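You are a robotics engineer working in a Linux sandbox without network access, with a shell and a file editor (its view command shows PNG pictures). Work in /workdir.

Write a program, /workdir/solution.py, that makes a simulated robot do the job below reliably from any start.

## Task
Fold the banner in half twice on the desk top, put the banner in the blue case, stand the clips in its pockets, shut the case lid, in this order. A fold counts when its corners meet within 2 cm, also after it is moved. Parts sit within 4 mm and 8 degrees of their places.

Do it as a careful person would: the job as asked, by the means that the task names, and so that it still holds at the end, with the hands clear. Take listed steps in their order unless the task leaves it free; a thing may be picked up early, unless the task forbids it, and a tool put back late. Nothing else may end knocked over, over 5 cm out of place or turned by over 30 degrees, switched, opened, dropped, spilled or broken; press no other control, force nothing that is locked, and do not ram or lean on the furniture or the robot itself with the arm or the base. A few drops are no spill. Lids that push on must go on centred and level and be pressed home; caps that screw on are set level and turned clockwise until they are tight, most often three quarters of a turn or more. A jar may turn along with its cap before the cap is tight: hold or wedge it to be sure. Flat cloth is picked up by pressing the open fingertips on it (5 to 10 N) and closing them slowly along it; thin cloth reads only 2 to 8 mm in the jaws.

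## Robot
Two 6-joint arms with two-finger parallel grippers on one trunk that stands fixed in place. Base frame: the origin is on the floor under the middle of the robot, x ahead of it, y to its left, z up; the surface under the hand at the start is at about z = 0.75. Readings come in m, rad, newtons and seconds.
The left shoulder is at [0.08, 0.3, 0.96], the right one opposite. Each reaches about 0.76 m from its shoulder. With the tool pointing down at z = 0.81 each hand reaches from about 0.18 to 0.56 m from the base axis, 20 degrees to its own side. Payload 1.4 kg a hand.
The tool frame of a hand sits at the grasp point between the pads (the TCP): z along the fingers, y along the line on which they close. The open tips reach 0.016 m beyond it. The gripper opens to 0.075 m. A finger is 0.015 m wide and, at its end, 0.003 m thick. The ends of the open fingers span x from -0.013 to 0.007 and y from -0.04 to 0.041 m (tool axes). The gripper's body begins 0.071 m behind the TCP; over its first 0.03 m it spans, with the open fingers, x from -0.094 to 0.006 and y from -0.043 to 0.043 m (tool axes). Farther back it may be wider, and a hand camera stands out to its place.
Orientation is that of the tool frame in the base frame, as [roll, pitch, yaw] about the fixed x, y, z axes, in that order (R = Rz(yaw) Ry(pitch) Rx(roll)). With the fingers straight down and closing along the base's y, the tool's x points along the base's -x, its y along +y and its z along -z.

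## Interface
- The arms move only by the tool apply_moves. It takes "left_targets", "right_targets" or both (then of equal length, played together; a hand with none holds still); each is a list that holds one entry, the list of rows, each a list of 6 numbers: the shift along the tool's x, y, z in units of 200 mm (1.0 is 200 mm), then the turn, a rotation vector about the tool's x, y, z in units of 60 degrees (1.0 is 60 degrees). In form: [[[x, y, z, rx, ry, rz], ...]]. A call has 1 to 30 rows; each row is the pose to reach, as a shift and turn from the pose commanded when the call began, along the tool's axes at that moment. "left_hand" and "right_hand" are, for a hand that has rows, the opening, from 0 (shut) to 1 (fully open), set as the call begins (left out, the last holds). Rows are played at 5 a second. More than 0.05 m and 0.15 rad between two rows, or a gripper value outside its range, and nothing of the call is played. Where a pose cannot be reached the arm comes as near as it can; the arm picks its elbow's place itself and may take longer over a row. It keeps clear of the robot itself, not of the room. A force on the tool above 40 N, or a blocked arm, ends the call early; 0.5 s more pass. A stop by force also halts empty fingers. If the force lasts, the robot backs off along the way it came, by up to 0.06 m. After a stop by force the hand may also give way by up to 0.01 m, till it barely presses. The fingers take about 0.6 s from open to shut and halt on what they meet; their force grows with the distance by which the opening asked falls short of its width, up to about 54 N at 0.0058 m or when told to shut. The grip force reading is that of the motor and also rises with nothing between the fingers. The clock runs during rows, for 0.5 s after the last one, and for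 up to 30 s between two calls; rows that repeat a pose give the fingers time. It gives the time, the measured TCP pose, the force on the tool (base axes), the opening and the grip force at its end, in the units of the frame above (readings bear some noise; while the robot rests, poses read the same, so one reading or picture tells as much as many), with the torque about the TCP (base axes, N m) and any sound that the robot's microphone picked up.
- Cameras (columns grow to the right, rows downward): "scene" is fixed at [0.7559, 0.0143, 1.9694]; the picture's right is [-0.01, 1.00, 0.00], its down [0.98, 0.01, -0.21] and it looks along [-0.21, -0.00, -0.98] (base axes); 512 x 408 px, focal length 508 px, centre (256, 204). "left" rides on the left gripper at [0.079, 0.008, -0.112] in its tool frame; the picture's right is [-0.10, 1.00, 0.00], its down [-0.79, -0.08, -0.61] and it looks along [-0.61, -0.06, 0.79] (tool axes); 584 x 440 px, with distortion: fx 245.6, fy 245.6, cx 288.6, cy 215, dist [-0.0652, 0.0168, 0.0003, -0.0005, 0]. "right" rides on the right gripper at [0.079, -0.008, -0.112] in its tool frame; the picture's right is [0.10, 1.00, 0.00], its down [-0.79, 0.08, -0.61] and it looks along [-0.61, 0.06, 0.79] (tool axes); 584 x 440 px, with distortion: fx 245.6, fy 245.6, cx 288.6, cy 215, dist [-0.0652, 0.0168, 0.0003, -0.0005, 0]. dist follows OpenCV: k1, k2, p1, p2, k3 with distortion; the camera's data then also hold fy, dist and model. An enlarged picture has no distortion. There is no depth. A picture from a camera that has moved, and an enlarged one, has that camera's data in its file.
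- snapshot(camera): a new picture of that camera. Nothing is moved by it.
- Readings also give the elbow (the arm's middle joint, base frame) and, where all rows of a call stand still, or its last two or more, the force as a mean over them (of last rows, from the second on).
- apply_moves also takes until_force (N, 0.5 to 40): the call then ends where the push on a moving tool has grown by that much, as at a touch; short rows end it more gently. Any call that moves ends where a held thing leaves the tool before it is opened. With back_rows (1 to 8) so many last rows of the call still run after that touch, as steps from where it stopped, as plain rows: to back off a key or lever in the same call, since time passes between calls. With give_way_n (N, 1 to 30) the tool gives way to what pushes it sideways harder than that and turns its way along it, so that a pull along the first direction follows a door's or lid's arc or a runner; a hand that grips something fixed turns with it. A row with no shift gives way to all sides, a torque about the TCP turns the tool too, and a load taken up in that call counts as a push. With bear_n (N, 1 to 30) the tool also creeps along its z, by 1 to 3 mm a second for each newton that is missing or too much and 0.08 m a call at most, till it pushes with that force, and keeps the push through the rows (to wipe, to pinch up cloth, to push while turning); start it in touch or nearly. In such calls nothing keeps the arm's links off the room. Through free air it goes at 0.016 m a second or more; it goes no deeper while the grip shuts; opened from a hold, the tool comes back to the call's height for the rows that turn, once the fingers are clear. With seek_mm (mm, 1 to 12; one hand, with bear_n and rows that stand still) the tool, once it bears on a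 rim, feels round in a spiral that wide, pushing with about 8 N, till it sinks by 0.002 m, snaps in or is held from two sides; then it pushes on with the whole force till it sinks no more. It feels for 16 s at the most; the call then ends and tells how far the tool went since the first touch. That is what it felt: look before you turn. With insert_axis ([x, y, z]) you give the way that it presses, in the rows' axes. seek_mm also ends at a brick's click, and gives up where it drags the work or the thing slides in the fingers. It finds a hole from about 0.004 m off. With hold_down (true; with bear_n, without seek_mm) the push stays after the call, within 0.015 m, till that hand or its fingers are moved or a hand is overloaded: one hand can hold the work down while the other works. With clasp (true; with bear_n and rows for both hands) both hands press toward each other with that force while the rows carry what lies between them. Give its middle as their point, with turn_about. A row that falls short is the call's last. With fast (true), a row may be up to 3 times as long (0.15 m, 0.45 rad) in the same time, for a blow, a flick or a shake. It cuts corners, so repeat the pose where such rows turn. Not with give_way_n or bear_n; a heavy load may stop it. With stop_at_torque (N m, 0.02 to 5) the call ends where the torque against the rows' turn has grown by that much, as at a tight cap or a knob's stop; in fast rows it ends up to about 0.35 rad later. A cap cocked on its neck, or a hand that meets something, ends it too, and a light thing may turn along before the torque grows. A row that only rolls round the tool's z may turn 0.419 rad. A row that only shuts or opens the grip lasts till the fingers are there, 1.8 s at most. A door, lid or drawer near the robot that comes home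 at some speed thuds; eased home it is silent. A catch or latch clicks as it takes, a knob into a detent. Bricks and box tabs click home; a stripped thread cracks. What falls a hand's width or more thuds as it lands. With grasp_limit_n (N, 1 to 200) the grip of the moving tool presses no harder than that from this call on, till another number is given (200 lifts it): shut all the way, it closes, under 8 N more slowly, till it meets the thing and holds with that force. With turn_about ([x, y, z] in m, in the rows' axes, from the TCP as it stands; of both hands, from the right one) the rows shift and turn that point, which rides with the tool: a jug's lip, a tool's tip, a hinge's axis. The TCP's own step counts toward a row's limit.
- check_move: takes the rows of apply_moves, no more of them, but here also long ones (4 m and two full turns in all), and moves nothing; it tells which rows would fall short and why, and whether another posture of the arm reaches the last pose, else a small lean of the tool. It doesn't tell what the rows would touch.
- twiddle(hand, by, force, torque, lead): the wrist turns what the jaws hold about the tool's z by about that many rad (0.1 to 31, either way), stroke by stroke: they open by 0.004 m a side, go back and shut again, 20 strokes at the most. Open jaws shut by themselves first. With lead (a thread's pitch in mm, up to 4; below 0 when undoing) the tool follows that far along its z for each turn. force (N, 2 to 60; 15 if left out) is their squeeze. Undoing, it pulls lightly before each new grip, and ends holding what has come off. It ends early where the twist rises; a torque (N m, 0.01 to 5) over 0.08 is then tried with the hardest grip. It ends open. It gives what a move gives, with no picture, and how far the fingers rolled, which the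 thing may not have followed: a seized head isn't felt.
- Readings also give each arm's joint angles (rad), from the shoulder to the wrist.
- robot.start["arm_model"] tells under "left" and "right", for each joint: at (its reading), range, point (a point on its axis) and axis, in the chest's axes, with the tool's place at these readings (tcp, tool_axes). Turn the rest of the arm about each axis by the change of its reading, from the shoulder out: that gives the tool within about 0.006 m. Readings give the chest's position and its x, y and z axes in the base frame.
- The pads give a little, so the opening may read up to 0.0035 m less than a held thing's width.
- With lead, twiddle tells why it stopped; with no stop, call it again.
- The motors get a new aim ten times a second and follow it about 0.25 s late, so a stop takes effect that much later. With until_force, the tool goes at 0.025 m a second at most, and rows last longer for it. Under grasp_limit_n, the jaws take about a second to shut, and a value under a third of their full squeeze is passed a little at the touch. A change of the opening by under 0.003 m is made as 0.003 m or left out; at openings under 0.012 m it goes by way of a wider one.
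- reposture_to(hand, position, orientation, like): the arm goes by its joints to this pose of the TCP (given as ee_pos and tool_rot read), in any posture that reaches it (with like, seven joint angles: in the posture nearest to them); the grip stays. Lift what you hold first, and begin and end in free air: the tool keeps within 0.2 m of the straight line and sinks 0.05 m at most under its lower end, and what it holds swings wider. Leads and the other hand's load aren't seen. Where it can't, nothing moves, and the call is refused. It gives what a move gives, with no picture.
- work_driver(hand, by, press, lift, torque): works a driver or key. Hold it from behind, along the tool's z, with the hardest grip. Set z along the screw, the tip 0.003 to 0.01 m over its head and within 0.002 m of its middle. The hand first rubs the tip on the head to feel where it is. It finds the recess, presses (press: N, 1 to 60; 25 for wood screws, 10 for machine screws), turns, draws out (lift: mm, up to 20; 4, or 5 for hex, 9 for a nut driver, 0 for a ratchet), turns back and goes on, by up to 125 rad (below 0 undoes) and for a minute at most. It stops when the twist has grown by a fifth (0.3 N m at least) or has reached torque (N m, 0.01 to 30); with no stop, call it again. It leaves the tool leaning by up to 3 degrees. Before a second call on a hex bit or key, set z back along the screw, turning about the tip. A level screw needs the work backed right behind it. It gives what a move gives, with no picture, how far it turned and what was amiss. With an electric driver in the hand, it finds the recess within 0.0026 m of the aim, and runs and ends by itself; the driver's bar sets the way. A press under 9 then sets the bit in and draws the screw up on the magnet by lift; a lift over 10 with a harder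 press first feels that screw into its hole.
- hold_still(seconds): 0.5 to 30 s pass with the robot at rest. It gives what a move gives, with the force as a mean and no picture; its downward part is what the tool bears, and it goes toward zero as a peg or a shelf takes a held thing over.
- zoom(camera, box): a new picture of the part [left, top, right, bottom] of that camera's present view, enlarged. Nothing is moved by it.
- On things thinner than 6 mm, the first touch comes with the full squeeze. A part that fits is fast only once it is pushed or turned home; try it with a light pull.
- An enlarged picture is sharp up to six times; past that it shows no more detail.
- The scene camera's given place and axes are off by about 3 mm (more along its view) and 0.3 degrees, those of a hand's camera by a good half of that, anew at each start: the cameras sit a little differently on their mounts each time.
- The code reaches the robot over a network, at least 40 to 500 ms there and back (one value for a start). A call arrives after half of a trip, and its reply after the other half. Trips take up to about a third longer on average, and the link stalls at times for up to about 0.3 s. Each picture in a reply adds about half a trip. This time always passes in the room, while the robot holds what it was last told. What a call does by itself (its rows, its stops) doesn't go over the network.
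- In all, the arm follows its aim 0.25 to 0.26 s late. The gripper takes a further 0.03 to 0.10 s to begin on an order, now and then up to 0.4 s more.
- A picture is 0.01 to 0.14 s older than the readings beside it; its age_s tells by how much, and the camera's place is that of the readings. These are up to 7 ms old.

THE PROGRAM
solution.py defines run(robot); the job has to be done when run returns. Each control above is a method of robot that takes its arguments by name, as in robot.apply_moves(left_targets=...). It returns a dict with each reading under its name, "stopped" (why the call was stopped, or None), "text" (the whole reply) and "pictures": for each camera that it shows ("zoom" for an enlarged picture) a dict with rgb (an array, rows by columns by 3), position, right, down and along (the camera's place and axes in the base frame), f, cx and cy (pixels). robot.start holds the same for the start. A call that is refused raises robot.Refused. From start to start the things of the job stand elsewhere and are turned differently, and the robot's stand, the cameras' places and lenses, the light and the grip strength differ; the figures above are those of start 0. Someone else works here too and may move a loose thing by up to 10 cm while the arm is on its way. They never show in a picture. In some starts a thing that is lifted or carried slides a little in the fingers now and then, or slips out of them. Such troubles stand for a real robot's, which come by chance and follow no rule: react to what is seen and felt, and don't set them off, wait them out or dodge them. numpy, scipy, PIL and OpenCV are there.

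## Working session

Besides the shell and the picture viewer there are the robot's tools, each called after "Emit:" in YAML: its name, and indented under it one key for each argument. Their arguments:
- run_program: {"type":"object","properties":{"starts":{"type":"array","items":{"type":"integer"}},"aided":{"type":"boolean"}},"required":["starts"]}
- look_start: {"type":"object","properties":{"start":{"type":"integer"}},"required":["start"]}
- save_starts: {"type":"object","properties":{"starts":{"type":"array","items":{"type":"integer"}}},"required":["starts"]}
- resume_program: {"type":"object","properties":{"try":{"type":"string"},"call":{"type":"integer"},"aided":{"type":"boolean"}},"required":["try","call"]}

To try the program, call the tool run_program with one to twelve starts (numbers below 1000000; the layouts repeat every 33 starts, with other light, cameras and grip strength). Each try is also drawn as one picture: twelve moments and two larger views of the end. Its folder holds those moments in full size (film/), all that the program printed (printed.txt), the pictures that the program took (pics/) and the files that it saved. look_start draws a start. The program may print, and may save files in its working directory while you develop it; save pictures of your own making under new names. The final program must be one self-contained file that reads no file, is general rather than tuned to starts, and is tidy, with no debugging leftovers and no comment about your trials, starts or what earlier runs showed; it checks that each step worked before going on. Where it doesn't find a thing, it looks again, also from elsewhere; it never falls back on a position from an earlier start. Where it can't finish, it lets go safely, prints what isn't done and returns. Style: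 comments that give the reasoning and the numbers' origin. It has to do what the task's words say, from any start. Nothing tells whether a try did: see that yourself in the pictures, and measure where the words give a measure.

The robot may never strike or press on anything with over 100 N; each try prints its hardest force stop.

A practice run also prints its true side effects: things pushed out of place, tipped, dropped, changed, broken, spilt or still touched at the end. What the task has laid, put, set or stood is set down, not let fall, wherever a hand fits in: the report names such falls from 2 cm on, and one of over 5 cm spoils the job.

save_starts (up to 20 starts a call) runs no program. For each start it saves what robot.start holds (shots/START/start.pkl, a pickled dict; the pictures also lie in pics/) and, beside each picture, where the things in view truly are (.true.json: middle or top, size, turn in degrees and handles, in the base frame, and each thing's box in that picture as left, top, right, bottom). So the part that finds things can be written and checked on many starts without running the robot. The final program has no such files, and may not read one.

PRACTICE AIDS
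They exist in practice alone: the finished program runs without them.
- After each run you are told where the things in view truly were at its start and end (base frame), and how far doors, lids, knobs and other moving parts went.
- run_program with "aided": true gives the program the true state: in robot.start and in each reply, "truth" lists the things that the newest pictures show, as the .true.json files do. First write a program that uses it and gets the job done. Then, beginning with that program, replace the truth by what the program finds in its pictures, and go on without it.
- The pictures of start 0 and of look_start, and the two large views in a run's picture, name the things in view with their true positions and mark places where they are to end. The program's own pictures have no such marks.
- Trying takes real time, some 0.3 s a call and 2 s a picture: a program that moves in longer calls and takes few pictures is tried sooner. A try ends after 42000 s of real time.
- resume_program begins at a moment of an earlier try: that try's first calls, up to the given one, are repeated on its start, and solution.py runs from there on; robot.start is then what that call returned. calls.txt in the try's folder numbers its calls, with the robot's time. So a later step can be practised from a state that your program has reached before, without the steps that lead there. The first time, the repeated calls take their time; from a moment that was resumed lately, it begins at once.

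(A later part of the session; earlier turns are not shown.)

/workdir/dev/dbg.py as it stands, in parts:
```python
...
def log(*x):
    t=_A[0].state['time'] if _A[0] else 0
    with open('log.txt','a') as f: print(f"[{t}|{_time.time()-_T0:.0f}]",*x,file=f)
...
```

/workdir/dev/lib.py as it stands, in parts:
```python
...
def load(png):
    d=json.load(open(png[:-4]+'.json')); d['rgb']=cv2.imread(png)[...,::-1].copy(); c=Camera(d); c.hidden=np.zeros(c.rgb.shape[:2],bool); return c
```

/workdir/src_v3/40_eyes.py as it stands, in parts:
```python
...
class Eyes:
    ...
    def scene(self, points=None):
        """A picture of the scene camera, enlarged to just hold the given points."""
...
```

```bash
cd /workdir && cat src/20_pictures.py src/30_bannerview.py src/40_eyes.py
```

```text
# ---------------------------------------------------------------------------------------------
# Pictures
# ---------------------------------------------------------------------------------------------


class Camera:
    """A picture together with the place that it was taken from."""

    def __init__(self, picture):
        self.rgb = np.asarray(picture["rgb"])
        self.position = np.array(picture["position"], float)
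        self.axes = np.array([picture["right"], picture["down"], picture["along"]], float).T
        self.focal = np.array([picture["f"], picture.get("fy", picture["f"])], float)
        # The given centre counts from the picture's corner, the pixel indices from a pixel's middle.
        self.centre = np.array([picture["cx"], picture["cy"]], float) - 0.5
        self.lens = np.array(picture.get("dist", np.zeros(5)), float)

    def moved(self, change, pivot):
        """This camera shifted by change[:3] and turned about the pivot by change[3:]."""
        camera, spin = copy(self), turn(change[3:])
        camera.position, camera.axes = pivot + spin @ (self.position - pivot) + change[:3], spin @ self.axes
        return camera

    def pixels(self, points):
        local = (np.asarray(points) - self.position) @ self.axes
        depth = np.maximum(local[..., 2], 1e-3)
        x, y = np.clip(local[..., 0] / depth, -3, 3), np.clip(local[..., 1] / depth, -3, 3)
        k1, k2, p1, p2, k3 = self.lens
        r2 = x * x + y * y
        radial = 1 + r2 * (k1 + r2 * (k2 + r2 * k3))
        bent = np.stack([x * radial + 2 * p1 * x * y + p2 * (r2 + 2 * x * x),
                         y * radial + p1 * (r2 + 2 * y * y) + 2 * p2 * x * y], -1)
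        return bent * self.focal + self.centre

    def rays(self, pixels):
        flat = ((np.asarray(pixels, float) - self.centre) / self.focal).reshape(-1, 1, 2)
        straight = cv2.undistortPoints(flat, np.eye(3), self.lens).reshape(-1, 2)
        return np.column_stack([straight, np.ones(len(straight))]) @ self.axes.T

    def on_plane(self, pixels, height):
        rays = self.rays(pixels)
        reach = (DESK_Z + height - self.position[2]) / np.minimum(rays[:, 2], -1e-3)
        return (self.position + rays * reach[:, None])[:, :2]

    def sample(self, image, points, outside=0):
        """The values of an image of this camera where the points (an array of rows and columns) show."""
        where = self.pixels(points).astype(np.float32)
        return cv2.remap(image, where[..., 0], where[..., 1], cv2.INTER_LINEAR, borderValue=(outside,) * 4)


def tints(rgb):
    """Logarithmic red-to-green and blue-to-green ratios, which shadows leave alone, and the brightness."""
    logs = np.log(cv2.GaussianBlur(rgb.astype(np.float32), (0, 0), 0.6) + 6)
    return logs[..., 0] - logs[..., 1], logs[..., 2] - logs[..., 1], logs.mean(-1)


def purpleness(rgb):
    """About 0.55 on the banner's ground, 0.15 on its print and near 0 on desk, robot, case and clips."""
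    red, blue, _ = tints(rgb)
    return np.where(blue > -0.05, 0.55 * blue + 0.83 * red, np.minimum(0.55 * blue + 0.83 * red, 0)).astype(np.float32)


def blueness(rgb):
    """1 on the case, about a half on the banner and 0 on the desk, grey things and clips."""
    red, blue, _ = tints(rgb)
    return np.clip((blue - red - 0.1) / 0.7, 0, 1)


def orangeness(rgb):
    """1 on the clips and 0 on the desk, whose red tints were measured as over 0.4 and under 0.19; 0 on the banner."""
    red, blue, _ = tints(rgb)
    return np.clip((red - 0.14) / 0.3, 0, 1) * np.clip((0.05 - blue) / 0.25, 0, 1)


def disc(radius):
    return cv2.getStructuringElement(cv2.MORPH_ELLIPSE, (2 * radius + 1, 2 * radius + 1))


def covered(rgb):
    """The pixels of banner and clips, and those next to them."""
    return cv2.dilate(((purpleness(rgb) > 0.3) | (orangeness(rgb) > 0.5)).astype(np.uint8), disc(3)) > 0


def fill_hull(mask, pixels):
    cv2.fillConvexPoly(mask, cv2.convexHull(np.clip(pixels, -4000, 4000).round().astype(np.int32)), 1)


def box_corners(low, high):
    return np.array(list(product(*zip(low, high))))


class Chart:
    """A level rectangle over the desk as a grid of cells: rows run along x, columns along y."""

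    def __init__(self, low, high, height=0.0, cell=0.001):
        self.low, self.cell = np.array(low, float), cell
        x, y = (np.arange(low[k], high[k], cell) for k in (0, 1))
        self.points = np.stack([*np.meshgrid(x, y, indexing="ij"), np.full((len(x), len(y)), DESK_Z + height)], -1)

    def read(self, image, places):
        """An image's values at places on the desk."""
        cells = (np.asarray(places) - self.low) / self.cell
        return ndimage.map_coordinates(image, np.moveaxis(cells, -1, 0), order=1)

    def outline(self, mask):
        """The longest outline in a mask, counterclockwise on the desk."""
        contours, _ = cv2.findContours(mask.astype(np.uint8), cv2.RETR_EXTERNAL, cv2.CHAIN_APPROX_NONE)
        line = self.low + max(contours, key=len)[:, 0, ::-1] * self.cell
        return line if cv2.contourArea(line.astype(np.float32), True) > 0 else line[::-1]
# ---------------------------------------------------------------------------------------------
# Seeing the banner
# ---------------------------------------------------------------------------------------------

# Measured on the flat banner: its sides, and the middle of the pale stripe inside each short side.
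LONG, SHORT, STRIPE = 0.40, 0.30, 0.03


class Tip:
    """A pointed place of the banner's outline, with the two edges that leave it."""

    def __init__(self, place, edges, index=0):
        self.place, self.edges, self.index = place, edges, index
        self.inward = unit(edges[0] + edges[1])
        self.angle = float(np.arccos(np.clip(edges[0] @ edges[1], -1, 1)))
        self.missing = 0.0  # how much of the point is cut off, as where it is tucked under

    @classmethod
    def square(cls, place, inward):
        return cls(place, [heading(bearing(inward) + side * np.pi / 4) for side in (-1, 1)])

    @classmethod
    def side(cls, place, inward):
        """A place on a straight edge."""
        tip = cls(place, [-across(inward), across(inward)])
        tip.inward = inward
        return tip


class BannerView:
    """The banner's outline on the desk and the tips of that outline, from one picture."""

    def __init__(self, camera, low, high, height=0.002):
        self.camera = camera
        self.chart = chart = Chart(low, high, height)
        self.tint = camera.sample(np.where(camera.hidden, 0, purpleness(camera.rgb)), chart.points)
        self.hidden = cv2.dilate(camera.sample(camera.hidden.astype(np.uint8), chart.points, 1), disc(4))
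        self.hidden[[0, 1, -2, -1]] = self.hidden[:, [0, 1, -2, -1]] = 1
        ground = cv2.morphologyEx((self.tint > 0.3).astype(np.uint8), cv2.MORPH_OPEN, disc(1))
        # The print is too pale to tell from the floor by itself, but it is never far from the ground colour.
        mask = ground | (cv2.morphologyEx(ground, cv2.MORPH_CLOSE, disc(11)) & (self.tint > 0.06))
        labels, count = ndimage.label(ndimage.binary_fill_holes(cv2.morphologyEx(mask, cv2.MORPH_CLOSE, disc(2))))
        sizes = np.bincount(labels.ravel(), minlength=2)[1:]
        self.mask = labels == 1 + sizes.argmax()
        self.area = sizes.max() * chart.cell**2
        self.found = self.area > 4e-4
        self.tips, self.line = [], np.zeros((0, 2))
        if self.found:
            self.middle = chart.points[self.mask][:, :2].mean(0)
            self.line = self._even(chart.outline(self.mask))
            self.seen = chart.read(self.hidden, self.line) == 0
            self.tips = self._find_tips()

    @staticmethod
    def _even(line):
        """The outline smoothed and with one point for each millimetre."""
        line = ndimage.gaussian_filter1d(line, 1.5, axis=0, mode="wrap")
        line = np.vstack([line, line[:1]])
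        run = np.append(0, np.cumsum(np.linalg.norm(np.diff(line, axis=0), axis=1)))
        steps = np.arange(0, run[-1], 0.001)
        return np.column_stack([np.interp(steps, run, line[:, k]) for k in (0, 1)])

    def stretch(self, first, last):
        """The outline from one index to another, counterclockwise."""
        return self.line[np.arange(first, first + (last - first) % len(self.line) + 1) % len(self.line)]

    def _find_tips(self):
        line = self.line
        ahead, behind = np.roll(line, -18, 0) - line, np.roll(line, 18, 0) - line
        opening = (np.arctan2(behind[:, 1], behind[:, 0]) - np.arctan2(ahead[:, 1], ahead[:, 0])) % (2 * np.pi)
        sharpest = (opening == ndimage.minimum_filter1d(opening, 31, mode="wrap")) & (opening < np.radians(140))
        return [self._tip_at(index) for index in np.flatnonzero(sharpest & self.seen)]

    def _tip_at(self, index):
        sides = [self.line[(index + sign * np.arange(5, 26)) % len(self.line)] for sign in (1, -1)]
        edges = [unit(side[10:].mean(0) - side[:10].mean(0)) for side in sides]
        tip = Tip(self.line[index], edges, index)
        if tip.angle > np.radians(150):
            tip.inward = across(unit(edges[0] - edges[1]))
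        return tip

    def tip_toward(self, direction):
        """The place of the outline that sticks out farthest in a direction."""
        index = int(np.argmax(self.line @ direction))
        return min([tip for tip in self.tips if norm(tip.place - self.line[index]) < 0.012] or [self._tip_at(index)],
                   key=lambda tip: tip.angle)

    def corner(self, expected, within):
        """The square corner that lies turned like the expected one and near it, or None.

        It is where the two edges meet, which blur and a curled point disturb less than the outline's very end.
        """
        if not self.found:
            return None
        near = self.seen & (np.linalg.norm(self.line - expected.place, axis=1) < within + 0.03)
        index = int(np.argmin(np.where(near, self.line @ expected.inward, np.inf)))
        place = np.zeros(2)
        for sign, along, inward in ((1, *expected.edges), (-1, *expected.edges[::-1])):
            run = (index + sign * np.arange(10, 50)) % len(self.line)
            points = self.line[run[self.seen[run]]]
            if len(points) < 12 or (points[-1] - points[0]) @ along < 0.0007 * len(points):
                return None
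            place += inward * np.median(points @ inward)
        corner = Tip(place, expected.edges, index)
        corner.missing = max(0.0, (self.line[index] - place) @ expected.inward)
        return corner if near[index] and norm(place - expected.place) < within else None

    def on_edge(self, expected):
        """The place on a straight edge, moved in or out to where the outline has that edge."""
        offsets = self.line - expected.place
        depths = offsets @ expected.inward
        near = (np.abs(offsets @ across(expected.inward)) < 0.03) & (np.abs(depths) < 0.05)
        return Tip.side(expected.place + (np.median(depths[near]) if near.any() else 0) * expected.inward, expected.inward)

    def printed(self, corners):
        """The share of the banner within a convex figure that is pale print."""
        figure = np.zeros(self.mask.shape, np.uint8)
        fill_hull(figure, ((np.array(corners) - self.chart.low) / self.chart.cell)[:, ::-1])
        inside = (figure & cv2.erode(self.mask.astype(np.uint8), disc(4))) > 0
        return ((self.tint < 0.35) & inside).sum() / max(inside.sum(), 1)

    def striped_edge(self, start, end):
        """The two ends of the uppermost layer's short side, told by its stripe, or None if that doesn't show.

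        The side is expected to run from start to end with the banner on its left.
        """
        along, length = unit(end - start), norm(end - start)
        runs, depths = np.arange(-0.04, length + 0.04, 0.001), np.arange(-0.015, 0.08, 0.001)
        tint = self.chart.read(self.tint, start + runs[:, None, None] * along + depths[:, None] * across(along))
        # The stripe is 8 mm wide and has the ground colour on both sides.
        ridge = np.minimum(tint[:, :-18], tint[:, 18:]) - tint[:, 9:-9]
        ridge, depths = ndimage.gaussian_filter1d(np.clip(ridge, -0.1, 0.4), 2.0, axis=1), depths[9:-9]
        # The path through it that gathers most while it wanders little.
        total, before = np.zeros(ridge.shape), np.zeros(ridge.shape, int)
        for row in range(len(runs)):
            ways = np.array([np.roll(total[row - 1], 1) - 0.1, total[row - 1], np.roll(total[row - 1], -1) - 0.1])
            ways[0, 0] = ways[2, -1] = -np.inf
            before[row], total[row] = ways.argmax(0) - 1, np.maximum(ways.max(0), 0) + ridge[row] - 0.1
        last, column = np.unravel_index(total.argmax(), total.shape)
        path = []
        for row in range(last, -1, -1):
            if total[row, column] <= 0:
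                break
            path.append(start + runs[row] * along + (depths[column] - STRIPE) * across(along))
            column += before[row, column]
        return (path[-1], path[0]) if len(path) > 600 * length else None
# ---------------------------------------------------------------------------------------------
# Looking
# ---------------------------------------------------------------------------------------------

# Drawn back and aside, the hands hide least of the desk from the scene camera.
PARKED = {hand: (np.array([0.16, 0.5 * SIDE[hand], 1.0]), tool(0.9 * SIDE[hand])) for hand in HANDS}


class Eyes:
    """Takes pictures with the cameras' true places, and keeps track of the case."""

    def __init__(self, robot, arms):
        self.robot, self.arms = robot, arms
        self.overview = Camera(robot.start["pictures"]["scene"])
        self.scene_error = np.zeros(6)
        self.mount_error = {hand: np.zeros(6) for hand in HANDS}
        self.case = self.first_case = None

    def scene(self, points=None):
        """A picture of the scene camera, enlarged to just hold the given points."""
        if points is None:
            camera = Camera(self.robot.snapshot(camera="scene")["pictures"]["scene"])
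        else:
            pixels, size = self.overview.pixels(points), np.array(self.overview.rgb.shape[1::-1])
            low = np.clip(np.floor(pixels.min(0)) - 3, 0, size - 20)
            high = np.clip(np.ceil(pixels.max(0)) + 4, low + 20, size)
            camera = Camera(self.robot.zoom(camera="scene", box=[int(v) for v in (*low, *high)])["pictures"]["zoom"])
        camera = camera.moved(self.scene_error, self.overview.position)
        camera.hidden = self._behind_arms(camera, HANDS)
        return camera

    def from_hand(self, hand):
        arms = self.arms
        camera = Camera(self.robot.snapshot(camera=hand)["pictures"][hand])
        (read_at, read_axes), (point, axes) = arms.reading(hand), arms.pose(hand)
        camera = camera.moved(np.append(point - read_at, turn_between(read_axes, axes)), read_at)
        camera = camera.moved((self.mount_error[hand].reshape(2, 3) @ axes.T).ravel(), point)
        # The outline of fingers and gripper, traced in a picture and taken back into the tool's axes.
        mask = np.zeros(camera.rgb.shape[:2], np.uint8)
        finger = np.array([[0.007, 0, 0.017], [0.007, 0.004, 0.017], [-0.005, 0.016, -0.015], [-0.028, 0.06, -0.038],
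                           [-0.045, 0.05, -0.055], [-0.045, 0, -0.04]]) + [0, arms.gap(hand) / 2, 0]
        body = np.array([[x, y, z] for x, z in ((-0.03, -0.038), (-0.06, -0.13)) for y in (-0.075, 0.075)])
        for part in (finger, finger * [1, -1, 1], body):
            fill_hull(mask, camera.pixels(point + part @ axes.T))
        camera.hidden = cv2.dilate(mask, disc(3)) > 0
        return camera

    def _behind_arms(self, camera, hands):
        """The pixels that the arms may hide, from generous boxes round their links."""
        mask = np.zeros(camera.rgb.shape[:2], np.uint8)
        cube = box_corners([-1] * 3, [1] * 3)
        for hand in hands:
            point, axes = self.arms.pose(hand)
            links = [np.append(ARM_ROOT[hand], SHOULDER_Z), np.array(self.arms.state[hand + "_elbow"]),
                     point - axes @ (WRIST_TO_TCP + [0, 0, WRIST_LINK]), point - axes @ (WRIST_TO_TCP - [0, 0, 0.05])]
            for start, end, girth in zip(links, links[1:], (0.04, 0.04, 0.05)):
                fill_hull(mask, camera.pixels(np.vstack([start + girth * cube, end + girth * cube])))
            half = self.arms.gap(hand) / 2
            fingers = np.vstack([box_corners([-0.013, -half - 0.004, 0], [0.007, half + 0.004, TIP]),
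                                 box_corners([-0.085, -0.06, -0.11], [0.006, 0.06, -0.06])])
            for part in (fingers, box_corners([0, -0.03, -0.16], [0.105, 0.03, -0.09])):
                fill_hull(mask, camera.pixels(point + part @ axes.T))
        return mask > 0

    def find_case(self, camera):
        """Look for the open case all over the desk, and fit it in an enlarged picture. Returns whether it was found."""
        colour = blueness(camera.rgb)
        chart = Chart([0.1, -0.9], [0.8, 0.5], FRAME_TOP, 0.005)
        seen = camera.sample(np.where(camera.hidden, 0, colour - 0.5).astype(np.float32), chart.points)
        # From above it is a blue square with a grey frame round four pockets, and bare desk before and beside it.
        offsets = np.stack(np.meshgrid(*[np.arange(-0.22, 0.221, 0.005)] * 2, indexing="ij"), -1)
        yaws, scores = np.radians(np.arange(-36, 37, 6)), []
        for yaw in yaws:
            x, y = np.moveaxis(offsets @ yawed(yaw)[:2, :2], -1, 0)
            out = np.maximum(abs(x), abs(y)) - CASE_HALF
            pocket = (abs(x - POCKET_X) < POCKET_HALF[0]) & (np.abs(y[..., None] - POCKET_YS).min(-1) < POCKET_HALF[1])
            pattern = np.select([(out > 0.02) & (out < 0.05) & (x < 0), out > 0, pocket, x < DIVIDER_X[0]], [-1, 0, 2, -2], 1)
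            scores.append(cv2.filter2D(seen, -1, pattern.astype(np.float32), borderType=cv2.BORDER_CONSTANT))
        score, yaw = np.max(scores, 0), yaws[np.argmax(scores, 0)]
        peaks = np.argwhere(score == ndimage.maximum_filter(score, 9))
        peaks = sorted(map(tuple, peaks), key=lambda peak: -score[peak])[:6]
        # Other blue things look much the same at this coarse scale; the edges tell them apart.
        fits = [self._fit_case(camera, Case(*chart.points[peak][:2], yaw[peak]), (8, 5, 3)) for peak in peaks]
        if not self.check_case(max(fits, key=lambda fit: fit[1])[0]):
            return False
        self.first_case = self.first_case or self.case
        return True

    def check_case(self, *guesses):
        """Fit the case, which is light and may have been pushed, in an enlarged picture. Returns whether it fits."""
        camera = self.scene(guesses[0].point(box_corners([-0.18, -0.17, 0], [0.2, 0.17, 0.1])))
        camera.hidden |= covered(camera.rgb)
        case, match = max((self._fit_case(camera, guess, (12, 6, 3)) for guess in guesses), key=lambda fit: fit[1])
        log('case', mm(case.place), np.degrees([case.yaw, case.lid]).round(1), round(match, 2))
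        if match > 0.5:
            self.case = case
        return match > 0.5

    @staticmethod
    def _fit_case(camera, guess, reaches):
        numbers, _, match = fit_edges(lambda v: (Case(*v).solid(), camera), [*guess.place, guess.yaw, guess.lid],
                                      [0.03, 0.03, 0.2, 0.05], blueness(camera.rgb), reaches, camera.hidden)
        return Case(*numbers), match

    def register(self, camera, pivot, spread, reaches):
        """How a camera has to be shifted and turned to see the case where it stands."""
        solid = self.case.solid()
        return fit_edges(lambda change: (solid, camera.moved(change, pivot)), np.zeros(6), spread,
                         blueness(camera.rgb), reaches, camera.hidden)

    def case_from(self, hand, camera):
        """The case's origin and axes as they are to a hand, from its picture; None if the case isn't made out."""
        point, camera = self.arms.pose(hand)[0], copy(camera)
        camera.hidden = camera.hidden | covered(camera.rgb)
        change, _, match = self.register(camera, point, [0.006] * 3 + [0.02] * 3, (14, 8, 4, 3))
        log('  case from hand', mm(change[:3]), np.degrees(change[3:]).round(1), round(match, 2))
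        # The hand truly is elsewhere by that change, so to the hand the case seems off the other way.
        back = turn(-change[3:])
        origin = point + back @ (at(self.case.place, 0) - point - change[:3])
        return (origin, back @ yawed(self.case.yaw)) if match > 0.45 else None

    def desk(self, low, high):
        """An enlarged picture of a part of the desk."""
        return self.without_lid(self.scene(box_corners(at(low, 0), at(high, 0.03))))

    def without_lid(self, camera):
        """The picture with the lid masked, whose purple label and orange tab are like banner and clips."""
        mask = camera.hidden.astype(np.uint8)
        for length, half in ((LID_LENGTH, CASE_HALF), (TAB_END + 0.015, TAB_HALF + 0.015)):
            spots = product(np.linspace(0, length, 7), np.linspace(-half, half, 7), (-0.005, 0.005))
            points = np.array([self.case.on_lid(*spot) for spot in spots])
            in_view = (points - camera.position) @ camera.axes[:, 2] > 0.35 * np.linalg.norm(points - camera.position, axis=1)
            if in_view.any():
                fill_hull(mask, camera.pixels(points[in_view]))
        camera.hidden = mask > 0
        return camera

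    def banner(self, camera=None):
        """The banner as it lies on the desk to the left of the case."""
        low, high = self.first_case.place + [-0.21, 0.1], self.first_case.place + [0.36, 0.84]
        return BannerView(camera or self.desk(low, high), low, high)

    def banner_near(self, hand, place, height, reach=0.13):
        """The banner round a place, as that hand's camera shows it."""
        view = BannerView(self.without_lid(self.from_hand(hand)), place - reach, place + reach, height)
        dbg_near(view, hand)
        return view

    def clips(self, camera=None):
        """The clips on the desk to the left of the case."""
        low, high = self.first_case.place + [-0.2, 0.14], self.first_case.place + [0.42, 0.95]
        camera = camera or self.desk(low, high)
        clips = [fit_clip(camera, place, mask) for place, mask in orange_patches(camera) if ((low < place) & (place < high)).all()]
        log('clips', [(mm(c.place), round(np.degrees(c.yaw)), round(c.match, 2)) for c in clips])
        return [clip for clip in clips if clip.match > 0.25]

    def clips_at_case(self):
        """The pockets in which a clip is seated, and the other clips in the case and before it."""
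        case = self.case
        camera = self.desk(*np.sort(case.point([[-0.18, -0.16, 0], [0.1, 0.16, 0]])[:, :2], 0))
        filled, astray = [], []
        for place, mask in orange_patches(camera):
            y = case.local(at(place, 0))[1]
            pocket = min(POCKET_YS, key=lambda pocket: abs(pocket - y))
            if norm(place - case.point([POCKET_X, pocket, 0])[:2]) < 0.02 and seated_in(camera, at(case.place, 0), yawed(case.yaw), pocket):
                filled.append(pocket)
            elif abs(y) < 0.14:
                astray.append(fit_clip(camera, place, mask, CASE_FLOOR))
        log('clips at case', filled, [(mm(self.case.local(at(c.place, 0))[:2] - [POCKET_X, 0]), round(np.degrees(c.yaw)), round(c.match, 2)) for c in astray])
        return filled, astray
```

```bash
cd /workdir && python3 - <<'E'
import cv2,numpy as np
P='runs/026_start5/pics/'
def crop(n,x,y,r=45):
    im=cv2.imread(P+n+'.png'); im=cv2.copyMakeBorder(im,r,r,r,r,0); c=im[y:y+2*r,x:x+2*r]
    c=cv2.resize(c,(400,400),interpolation=cv2.INTER_CUBIC); c=np.clip(c.astype(float)*1.5,0,255).astype(np.uint8); cv2.putText(c,n,(3,15),0,.5,(0,255,255)); return c
k=584/480
L=[crop('147_left',int(455*k),int(130*k)),crop('149_right',int(25*k),int(130*k)),crop('170_left',int(395*k),int((850-738)*k)),crop('178_left',int((875-480)*k),int((860-738)*k))]
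v=cv2.imread('runs/026_start5/view05.jpg'); print(v.shape)
V=[cv2.resize(cv2.imread(f'runs/026_start5/view0{i}.jpg'),(800,616)) for i in (4,5)]
cv2.imwrite('v/a.png',np.vstack([np.hstack(L),np.hstack(V)]))
E
```

```text
(570, 740, 3)
```

View /workdir/v/a.png

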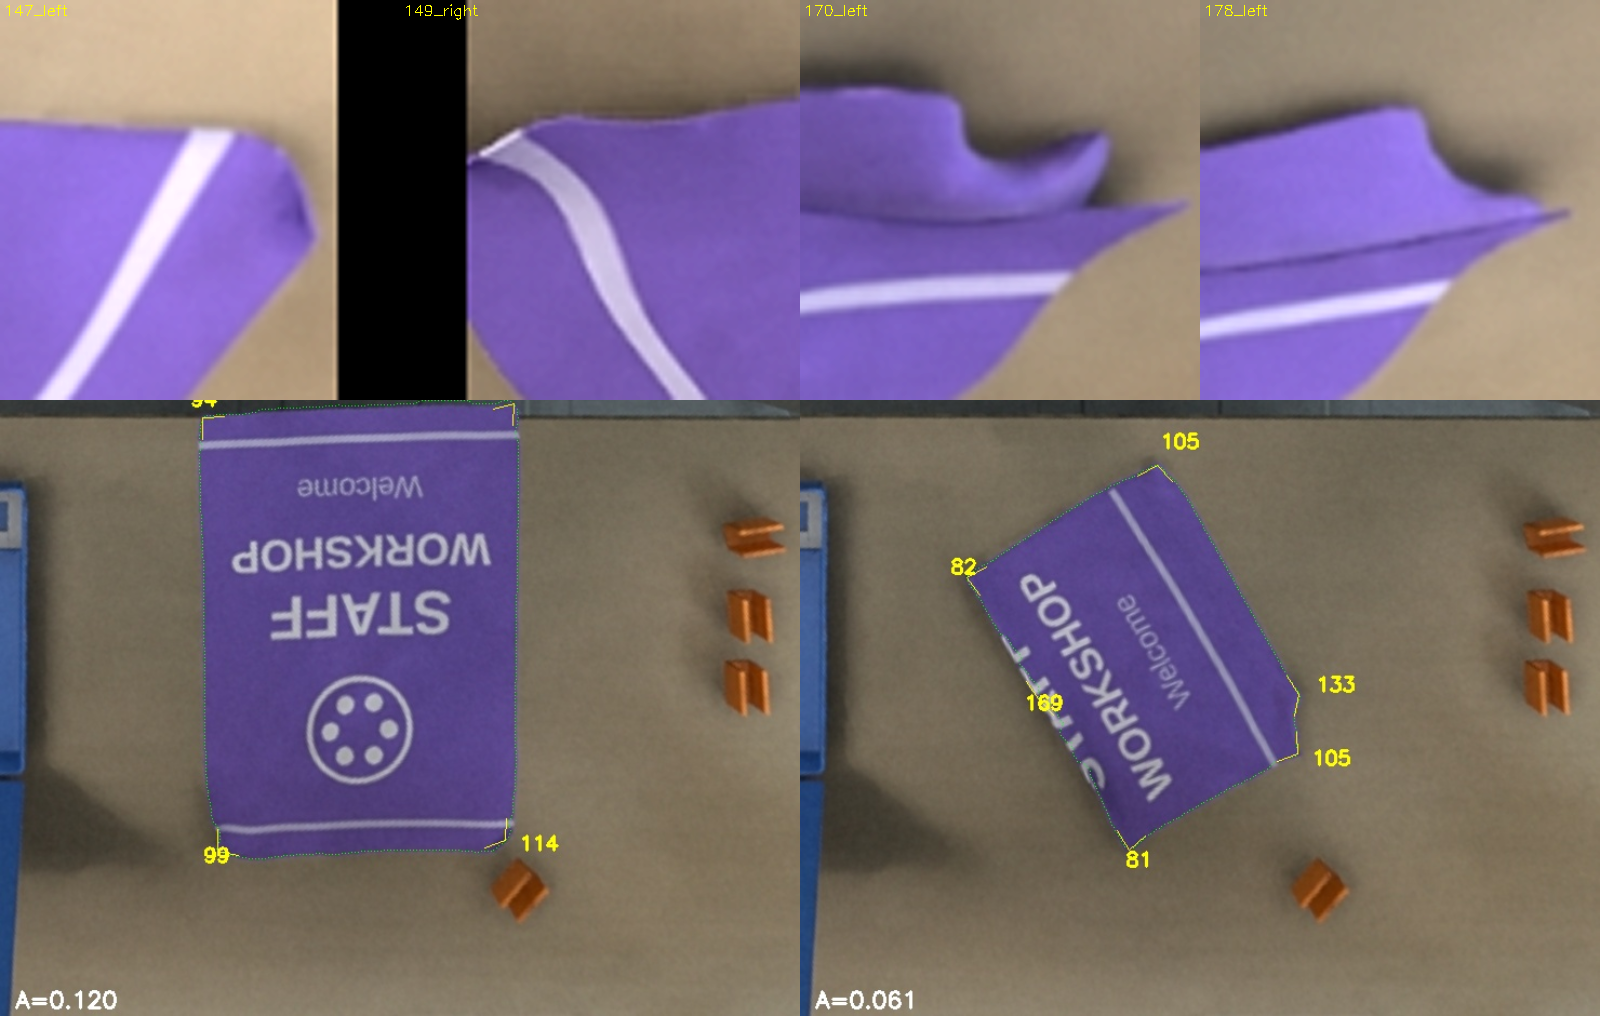

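```bash
cd /workdir && python3 - <<'E'
import re,glob,numpy as np,collections,json
D=collections.defaultdict(list)
for f in glob.glob('runs/0[12]*_start*/log.txt'):
    s=int(re.search(r'start(\d+)',f)[1])
    for l in open(f):
        m=re.search(r'(ban|shaken|laid).*\[(\d+),(\d+),(\d+),(\d+)\]\s*$',l)
        if m: D[s].append([int(m[i]) for i in range(2,6)])
for s in sorted(D):
    A=np.array(D[s]); S=np.sort(A[:,[0,2]].ravel())[::-1][:6]; L=np.sort(A[:,[1,3]].ravel())[::-1][:6]
    print(s,len(A),S,L)
t=[x for x in json.load(open(glob.glob('shots/5/pics/*scene.true.json')[0])) if 'banner' in str(x.get('name',''))] if isinstance(json.load(open(glob.glob('shots/5/pics/*scene.true.json')[0])),list) else json.load(open(glob.glob('shots/5/pics/*scene.true.json')[0]))
print(str(t)[:1500])
E
```

```text
0 69 [293 290 289 289 288 287] [406 405 403 403 403 401]
1 51 [285 284 282 279 278 276] [405 399 393 390 389 389]
2 64 [291 291 290 287 286 285] [409 405 405 404 401 397]
3 50 [291 291 289 284 281 280] [413 413 411 409 407 406]
4 70 [291 291 288 286 286 283] [405 401 401 401 399 398]
5 41 [295 294 281 280 279 273] [403 397 395 392 391 386]
6 50 [286 283 277 276 274 273] [397 395 393 392 392 386]
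7 11 [290 278 275 265 265 262] [401 400 398 395 391 368]
8 10 [250 249 243 230 217 194] [385 379 379 375 365 360]
10 38 [291 287 286 286 285 283] [406 402 397 397 396 392]
11 16 [296 295 294 291 289 286] [397 396 393 393 390 389]
13 40 [294 274 272 258 250 247] [398 392 390 383 372 372]
15 11 [279 278 278 248 217 203] [392 392 391 342 337 330]
16 49 [292 292 287 285 282 280] [409 405 400 398 396 396]
17 6 [279 247 225 200 193 190] [398 359 354 324 313 290]
22 52 [287 282 280 279 278 274] [406 403 391 389 387 387]
24 33 [279 275 274 274 271 271] [405 402 381 381 380 377]
25 10 [226 224 213 212 203 200] [398 379 374 361 359 357]
27 9 [197 183 165 164 145 137] [393 389 385 384 381 374]
30 10 [252 243 233 228 212 212] [390 388 387 377 372 365]
{'time_s': 0.0, 'things': [{'name': 'banner', 'centre': [0.571, -0.041, 0.766], 'corners': [[0.43, -0.028, 0.779], [0.477, -0.077, 0.751], [0.702, -0.106, 0.76], [0.693, 0.071, 0.751]], 'top_z': 0.811, 'own_corners': [[0.43, -0.028, 0.779], [0.504, -0.056, 0.752], [0.67, -0.058, 0.751], [0.693, 0.071, 0.751]], 'lies_open': 0.32, 'box': [202, 87, 279, 179]}, {'name': 'desk top', 'top': [0.585, -0.14, 0.75], 'size': [0.94, 0.55], 'yaw': -90.0}, {'name': 'banner case', 'top': [0.516, -0.465, 0.754], 'size': [0.248, 0.187], 'yaw': -90.0}, {'name': 'orange banner clip', 'centre': [0.542, 0.171, 0.765], 'size': [0.04, 0.025, 0.03], 'yaw': -94.0, 'tilt': 0, 'foot_top_z': [0.75, 0.78], 'box': [155, 108, 174, 125]}, {'name': 'orange banner clip', 'centre': [0.361, 0.077, 0.765], 'size': [0.04, 0.025, 0.03], 'yaw': 74.0, 'tilt': 0, 'foot_top_z': [0.75, 0.78], 'box': [156, 177, 175, 196]}, {'name': 'orange banner clip', 'centre': [0.729, 0.115, 0.765], 'size': [0.04, 0.025, 0.03], 'yaw': -40.0, 'tilt': 0, 'foot_top_z': [0.75, 0.78], 'box': [203,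 60, 220, 77]}, {'name': 'orange banner clip', 'centre': [0.405, 0.329, 0.765], 'size': [0.04, 0.025, 0.03], 'yaw': 99.0, 'tilt': 0, 'foot_top_z': [0.75, 0.78], 'box': [80, 130, 100, 145]}, {'name': 'case lid', 'centre': [0.651, -0.465, 0.924], 'handles': [[0.686, -0.465, 1.056]], 'moves': 'turns', 'axis': [0.0, 1.0, 0.0], 'pivot': [0.616, -0.465, 0.796], 'now': 105.0, 'shut_open': [0.0, 105.0], 'box': [354, 89, 498, 196]}, {'name': 'blue case', 
```

```bash
cd /workdir && for s in 0 1 7 22 10; do echo "== $s"; grep "taut \[\|shaken\|ear\|EAR\|edge\|flat\|hung\|turned\|FOLD\|ROUND\|  ban" runs/026_start$s/log.txt | grep -v "TEXT\|checkpoint\|STOP" | cut -c1-150 | tail -24; done
```

```text
== 0
[88.6|278] ROUND diagonal
[132.0|642]   ban  [[368,270,212],[282,191,1],[392,-124,3],[369,78,1]] 0.34 213 [241,334,203,285]
[155.0|842]    taut ['[2,26,49,35]', '[49,38,1,27]']
[164.2|921]    shaken [[-1,0,0],[-6,-14,-22],[-13,-45,-2],[-8,-27,-23]] [269,381,289,364]
[176.1|1022]   ban  [[657,349,10],[406,255,1],[517,-107,20],[355,124,1]] 0.56 20 [268,379,283,377]
[198.7|1223]    taut ['[39,36,28,1]', '[45,34,1,26]']
[208.5|1330]    shaken [[0,-2,-40],[4,-19,-34],[1,-28,-1],[0,-1,0]] [176,350,267,391]
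[214.3|1399] no ear first [0, 1] 250 [132,-212]
[223.4|1458]   ban  [[246,161,5],[378,-51,8],[648,-55,1],[597,218,2]] 0.79 25 [250,270,278,356]
[223.4|1458] ROUND diagonal
[250.7|1673]   ban  [[359,267,206],[396,170,4],[454,-88,1],[357,96,1]] 0.31 207 [227,264,208,267]
[274.7|1865]    taut ['[3,25,49,35]', '[50,38,1,28]']
[284.0|1949]    shaken [[-2,2,-1],[-5,-15,-22],[-21,-43,-1],[-12,-26,-23]] [272,384,287,369]
[296.3|2058]   ban  [[698,331,8],[434,263,1],[465,-102,23],[391,139,1]] 0.58 23 [273,367,253,362]
[318.5|2293]    taut ['[38,40,27,1]', '[47,35,1,27]']
[328.1|2380]    shaken [[1,2,-39],[3,-24,-37],[-1,-27,-1],[0,0,-1]] [260,365,265,383]
[333.9|2434] no ear first [0, 1] 293 [42,-290]
[342.9|2484]   ban  [[238,196,1],[280,-94,1],[634,-55,4],[598,220,2]] 0.91 15 [293,356,277,361]
[342.9|2484] edge [241,193] [278,-97] off -7 bends 4 missing [2,5]
[342.9|2484]    flat [[-3,150,1],[2,-143,1],[358,-150,4],[358,127,2]]
[391.2|2815]    hung [[-2,148,-178],[-4,-127,-161],[7,-162,-187],[24,115,-190]] span 251
[400.8|2885]    turned [[-12,146,-179],[-15,-119,-161],[0,-161,-192],[12,118,-194]] span 251
[416.2|2974]   ban  [[503,199,2],[318,-7,3],[317,-50,1],[507,160,1]] 0.47 20 [277,43,283,39]
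[416.2|2974] FOLD1 true 43 top-bottom l,r ['[-30,26,1]', '[-29,32,2]'] [[0,159,2],[6,-118,3],[34,-150,1],[29,133,1]]
== 1
[147.1|1025]   ban  [[239,178,0],[349,-58,2],[685,-35,3],[621,189,19]] 0.84 21 [260,337,234,383]
[147.1|1025] edge [238,174] [337,-99] off -10 bends 48 missing [5,12]
[147.1|1026] ROUND edge
[164.8|1157]    taut ['[3,21,43,31]', '[22,4,40,40]']
[173.1|1237]    shaken [[-1,1,1],[0,-21,-4],[-1,-17,-40],[4,4,-32]] [222,361,233,335]
[178.2|1293] no ear first [2, 3] 218 [132,173]
[186.2|1339]   ban  [[593,152,27],[583,-72,1],[227,-11,4],[359,162,1]] 0.77 35 [226,361,218,236]
[186.2|1339] ROUND diagonal
[212.3|1510]   ban  [[593,152,26],[583,-72,1],[266,-30,5],[359,162,1]] 0.74 35 [226,320,213,236]
[212.3|1510] ROUND diagonal
[238.0|1714]   ban  [[384,-75,3],[366,22,18],[355,271,208],[372,100,2]] 0.33 210 [100,313,268,175]
[255.9|1879]    taut ['[48,34,3,25]', '[2,25,49,23]']
[263.3|1958]    shaken [[-14,-44,-1],[-8,-27,-22],[-2,1,0],[-2,-23,-12]] [272,365,266,268]
[272.9|2048]   ban  [[494,-91,30],[401,116,10],[599,343,14],[536,144,6]] 0.35 33 [228,301,209,240]
[290.5|2242]    taut ['[25,2,38,42]', '[2,25,46,34]']
[299.8|2343]    shaken [[-2,-25,1],[-1,1,0],[-3,0,-39],[-2,-27,-34]] [251,383,278,350]
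[304.8|2392] no ear first [2, 3] 284 [78,-273]
[312.2|2425]   ban  [[681,-30,1],[641,211,4],[237,186,4],[314,-87,19]] 0.87 21 [244,405,284,372]
[312.2|2425] edge [234,181] [308,-103] off -6 bends 5 missing [4,10]
[312.2|2425]    flat [[379,-171,1],[402,73,4],[4,151,4],[10,-133,19]]
[349.7|2674]    hung [[18,-137,-186],[53,106,-176],[-8,126,-178],[-2,-117,-135]] span 235
[358.1|2765]    turned [[2,-136,-194],[44,108,-176],[-9,134,-174],[-9,-129,-139]] span 237
[370.7|2863]   ban  [[275,-42,1],[412,177,4],[424,190,1],[318,-67,19]] 0.48 31 [258,18,279,53]
[370.7|2863] FOLD1 true 53 top-bottom l,r ['[-3,-17,3]', '[50,2,18]'] [[-1,-139,1],[-4,119,4],[-1,137,1],[49,-137,19]]
== 7
[76.7|234]   ban  [[455,172,14],[521,113,2],[703,124,1],[700,203,1]] 0.29 58 [89,182,79,247]
[76.7|234] ROUND diagonal
[105.5|491]   ban  [[354,256,205],[403,222,122],[549,95,1],[400,112,1]] 0.21 226 [102,228,150,254]
[125.4|677]    taut ['[3,13,43,34]', '[44,34,1,25]']
[133.7|755]    shaken [[-2,2,-2],[2,-6,-13],[-5,-40,-3],[-2,-27,-23]] [141,359,236,354]
[145.1|840]   ban  [[620,359,9],[502,261,1],[543,-67,0],[371,131,4]] 0.5 38 [154,331,262,338]
[165.6|1011]    taut ['[39,45,25,1]', '[48,37,1,25]']
[176.2|1103]    shaken [[0,2,-40],[7,-23,-38],[1,-24,-2],[0,-1,0]] [265,368,233,395]
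[181.7|1153] no ear first [0, 1] 275 [62,-268]
[190.2|1182]   ban  [[241,211,1],[303,-57,1],[663,-56,15],[641,208,12]] 0.94 17 [275,360,265,400]
[190.2|1182] edge [236,206] [281,-73] off -18 bends 7 missing [0,14]
[190.2|1182]    flat [[6,145,1],[24,-129,1],[380,-186,15],[400,79,12]]
[238.7|1530]    hung [[1,159,-171],[19,-121,-161],[35,-148,-196],[16,124,-200]] span 251
[248.7|1622]    turned [[-12,153,-169],[-4,-126,-152],[21,-146,-189],[3,121,-201]] span 252
[263.8|1727]   ban  [[588,212,5],[312,123,2],[289,133,3],[554,216,1]] 0.53 19 [290,25,278,34]
[263.8|1727] FOLD1 true 34 top-bottom l,r ['[12,32,4]', '[-15,-20,1]'] [[3,157,5],[25,-133,2],[10,-153,3],[-9,124,1]]
== 22
[91.3|278]   ban  [[449,252,14],[527,222,1],[679,235,1],[529,251,46]] 0.2 84 [85,153,157,86]
[91.3|278] ROUND diagonal
[117.9|497]   ban  [[415,361,215],[457,205,17],[392,14,1],[463,162,1]] 0.28 215 [256,202,164,296]
[137.9|680]    taut ['[2,26,48,37]', '[47,23,3,19]']
[147.8|768]    shaken [[-1,1,0],[-14,-18,-9],[-32,-32,-1],[-20,-26,-16]] [243,240,206,368]
[158.6|852]   ban  [[724,326,21],[585,171,1],[415,19,13],[413,164,1]] 0.28 28 [209,228,146,351]
[174.9|980]   ban  [[469,97,1],[463,13,2],[403,-206,193],[421,-62,26]] 0.25 210 [84,297,221,168]
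[192.0|1148]    taut ['[2,8,41,34]', '[40,38,3,23]']
[200.9|1236]    shaken [[2,0,-1],[4,-1,-9],[-2,-39,-2],[-2,-28,-22]] [81,391,221,350]
[212.0|1343]   ban  [[627,446,9],[589,401,1],[584,40,0],[408,158,1]] 0.5 34 [59,361,212,362]
[230.4|1522]    taut ['[39,44,23,1]', '[46,37,3,23]']
[240.2|1612]    shaken [[3,11,-37],[-12,-11,-41],[-18,-13,-3],[2,-1,-1]] [267,387,232,381]
[246.1|1667] EAR first [0, 1] 269 [24,-268]
[268.8|1867] no ear after C [0, 1] 260 [33,-258]
[276.5|1906]   ban  [[552,457,3],[370,271,10],[541,7,22],[750,125,12]] 0.91 32 [260,315,240,387]
[276.5|1906] edge [545,451] [334,250] off -8 bends 24 missing [1,14]
[276.5|1906]    flat [[1,155,3],[9,-105,10],[318,-164,22],[378,68,12]]
[303.0|2065]    hung [[1,154,-190],[-13,-105,-170],[1,-163,-169],[29,104,-169]] span 251
[312.4|2175]    turned [[-4,145,-200],[-23,-119,-158],[-16,-162,-166],[32,104,-175]] span 248
[331.1|2322]   ban  [[642,337,1],[369,311,1],[324,299,1],[603,303,1]] 0.52 20 [274,47,279,52]
[331.1|2322] FOLD1 true 52 top-bottom l,r ['[-29,43,0]', '[-7,46,0]'] [[0,163,1],[-5,-112,1],[2,-158,1],[30,120,1]]
== 10
[124.5|598]   ban  [[423,42,1],[327,157,28],[484,256,136],[463,231,1]] 0.22 209 [152,215,139,193]
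[147.0|805]    taut ['[43,28,10,26]', '[2,25,38,36]']
[166.9|971]   ban  [[412,-255,199],[404,-108,1],[459,97,3],[449,-80,3]] 0.28 207 [247,212,177,265]
[192.1|1189]    taut ['[48,39,1,23]', '[2,26,47,34]']
[202.2|1288]    shaken [[-14,-43,-2],[-9,-30,-24],[1,0,-1],[-2,-15,-19]] [266,392,230,357]
[215.0|1421]   ban  [[533,-39,20],[403,123,2],[694,401,1],[514,276,20]] 0.55 28 [208,402,220,316]
[238.7|1654]    taut ['[27,1,38,44]', '[2,26,46,35]']
[248.7|1745]    shaken [[-2,-26,0],[1,-1,0],[1,-1,-39],[1,-27,-36]] [253,387,271,361]
[254.7|1804] no ear first [2, 3] 282 [63,-275]
[264.4|1860]   ban  [[668,24,22],[663,288,6],[314,259,4],[376,-16,17]] 0.86 22 [265,350,282,295]
[264.4|1860] edge [309,252] [361,-27] off -15 bends 6 missing [0,9]
[264.4|1860]    flat [[311,-148,22],[355,112,6],[6,148,4],[17,-134,17]]
[264.4|1867]   ban  [[668,24,22],[663,288,6],[314,259,4],[376,-16,17]] 0.86 22 [265,350,282,295]
[264.4|1867] ROUND diagonal
[310.6|2214]   ban  [[408,-39,2],[522,146,2],[420,312,207],[447,223,1]] 0.29 216 [217,283,226,265]
[336.5|2465]    taut ['[47,34,2,22]', '[2,24,47,37]']
[346.3|2547]    shaken [[-18,-41,1],[-7,-28,-20],[-1,1,-1],[-5,-11,-21]] [266,348,236,388]
[359.0|2646]   ban  [[527,-40,37],[467,168,5],[739,366,1],[515,333,15]] 0.55 37 [219,336,227,374]
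[381.5|2852]    taut ['[25,2,38,40]', '[2,22,46,32]']
[391.8|2936]    shaken [[1,-24,1],[2,-1,-1],[6,3,-38],[3,-24,-34]] [231,379,277,351]
[397.7|2988] no ear first [2, 3] 286 [93,-270]
[407.6|3029]   ban  [[660,53,17],[698,268,20],[320,264,5],[413,-7,13]] 0.79 32 [218,378,287,254]
[407.6|3029] edge [314,258] [401,-16] off -12 bends 5 missing [1,7]
[407.6|3029]    flat [[268,-156,17],[369,37,20],[8,148,5],[14,-139,13]]
```

```bash
cd /workdir && cat dev/lib.py | head -60; ls runs/026_start1/pics | tail -60 | grep png | tr '\n' ' '; tail -5 runs/026_start1/calls.txt | cut -c1-200; cat runs/026_start1/pics/$(ls runs/026_start1/pics | grep zoom.json | tail -1) | head -c 600
```

```text
import glob,json,pickle,os,sys
exec(''.join(open(f).read() for f in sorted(glob.glob('/workdir/src/*.py')))+open('/workdir/dev/dbg.py').read())
np.set_printoptions(precision=4,suppress=True,linewidth=200)
def log(*x): print(*x)
def load(png):
    d=json.load(open(png[:-4]+'.json')); d['rgb']=cv2.imread(png)[...,::-1].copy(); c=Camera(d); c.hidden=np.zeros(c.rgb.shape[:2],bool); return c
182_zoom.png 183_zoom.png 184_zoom.png 193_left.png 196_scene.png 199_right.png 208_right.png 217_scene.png 221_scene.png 227_left.png 236_left.png 242_scene.png 246_scene.png 248_scene.png 253_zoom.png 262_left.png 263_right.png 273_right.png 274_left.png 275_right.png 277_scene.png 281_scene.png 283_left.png 284_right.png 288_left.png 289_right.png 291_zoom.png 293_left.png 301_left.png 310_right.png 276 400.1 s apply_moves
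277 401.2 s apply_moves
278 401.3 s snapshot
279 402.3 s apply_moves
280 406.1 s apply_moves
{"position": [0.8063, 0.0304, 1.9423], "right": [-0.1547, 0.988, 0.0], "down": [0.9469, 0.1483, -0.2853], "along": [-0.2819, -0.0441, -0.9584], "f": 710.7, "cx": 165.6, "cy": 147.6, "age_s": 0.087}
```

```bash
cd /workdir && python3 - <<'E'
import glob,os
for s in (0,1,7,10,22):
    print(s,[os.path.basename(f)[:-4] for f in sorted(glob.glob(f'runs/026_start{s}/pics/*.png'))][-32:])
E
```

```text
0 ['128_scene', '135_left', '144_left', '152_scene', '156_scene', '158_scene', '163_zoom', '172_left', '176_scene', '179_right', '188_right', '198_scene', '202_scene', '208_left', '217_left', '225_scene', '229_scene', '231_scene', '236_zoom', '245_left', '246_right', '256_right', '257_left', '258_right', '260_scene', '264_scene', '266_left', '267_right', '271_left', '272_right', '274_zoom', '276_left']
1 ['167_left', '177_left', '182_zoom', '183_zoom', '184_zoom', '193_left', '196_scene', '199_right', '208_right', '217_scene', '221_scene', '227_left', '236_left', '242_scene', '246_scene', '248_scene', '253_zoom', '262_left', '263_right', '273_right', '274_left', '275_right', '277_scene', '281_scene', '283_left', '284_right', '288_left', '289_right', '291_zoom', '293_left', '301_left', '310_right']
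7 ['051_zoom', '053_left', '065_zoom', '066_zoom', '067_zoom', '077_left', '081_scene', '085_right', '094_right', '102_scene', '107_scene', '114_left', '123_left', '131_scene', '136_scene', '138_scene', '143_zoom', '153_left', '154_right', '164_right', '165_left', '166_right', '168_scene', '172_scene', '174_left', '175_right', '179_left', '180_right', '183_zoom', '185_left', '193_left', '201_right']
10 ['084_left', '088_scene', '092_right', '102_right', '109_scene', '116_scene', '119_left', '128_left', '139_scene', '143_scene', '150_left', '159_left', '167_scene', '171_scene', '173_scene', '178_zoom', '179_zoom', '180_zoom', '181_zoom', '191_left', '201_left', '205_scene', '208_right', '217_right', '226_scene', '230_scene', '236_left', '245_left', '251_scene', '255_scene', '257_scene', '262_zoom']
22 ['098_scene', '102_right', '111_right', '121_scene', '126_scene', '133_left', '138_scene', '141_left', '150_left', '157_scene', '161_scene', '168_left', '176_left', '183_scene', '187_scene', '189_scene', '196_scene', '201_zoom', '210_left', '211_right', '212_left', '213_right', '215_scene', '219_scene', '222_left', '223_right', '227_left', '228_right', '233_zoom', '235_left', '242_left', '251_right']
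```

```bash
cd /workdir && cat dev/ps.py; python3 - <<'E'
import cv2,numpy as np
L=[]
for s,n in ((1,'253_zoom'),(1,'262_left'),(1,'263_right'),(7,'143_zoom'),(7,'153_left'),(7,'154_right'),(10,'178_zoom'),(10,'262_zoom'),(22,'201_zoom'),(22,'210_left'),(22,'211_right'),(0,'236_zoom')):
    im=cv2.imread(f'runs/026_start{s}/pics/{n}.png'); im=cv2.resize(im,(640,int(640*im.shape[0]/im.shape[1])),interpolation=cv2.INTER_CUBIC)[:480]; im=cv2.copyMakeBorder(im,0,480-len(im),0,0,0)
    cv2.putText(im,f'{s} {n}',(3,15),0,.6,(0,255,255)); L.append(im)
cv2.imwrite('v/a.png',np.vstack([np.hstack(L[i:i+3]) for i in range(0,12,3)]))
E
```

```text
"""ps.py RUN COLS W pattern-list(indices or suffix): contact sheet of a run's pictures -> v/a.png"""
import sys,glob,cv2,numpy as np,os,re
R=sys.argv[1]; cols=int(sys.argv[2]); W=int(sys.argv[3])
if R=='last': R=sorted(os.listdir('/workdir/runs'))[-1]
fs=[]
for r in R.split(','):
    al=sorted(glob.glob(f'/workdir/runs/{r}/pics/*.png'),key=lambda f:int(os.path.basename(f).split('_')[0]))
    for a in sys.argv[4:]:
        m=re.fullmatch(r'(\d+)-(\d+)(\w*)',a)
        if m: fs+=[f for f in al if int(m[1])<=int(os.path.basename(f).split('_')[0])<=int(m[2]) and m[3] in f.split('/')[-1]]
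        elif a.isdigit(): fs+=[f for f in al if int(os.path.basename(f).split('_')[0])==int(a)]
        else: fs+=[f for f in al if re.search(a,os.path.basename(f))]
H=int(W*0.77); ims=[]
for f in fs:
    i=cv2.imread(f)
    if os.environ.get('CROP') and i.shape[1]==584: i=i[110:400,100:480]
    i=cv2.resize(i,(W,H),interpolation=cv2.INTER_AREA); cv2.putText(i,f.split('/')[-3][4:]*(',' in R)+' '+os.path.basename(f)[:-4],(3,12),0,0.45,(0,255,255),1); ims.append(i)
ims+=[ims[0]*0]*(-len(ims)%cols)
cv2.imwrite('/workdir/v/a.png',np.vstack([np.hstack(ims[k:k+cols]) for k in range(0,len(ims),cols)])); print(len(fs))
```

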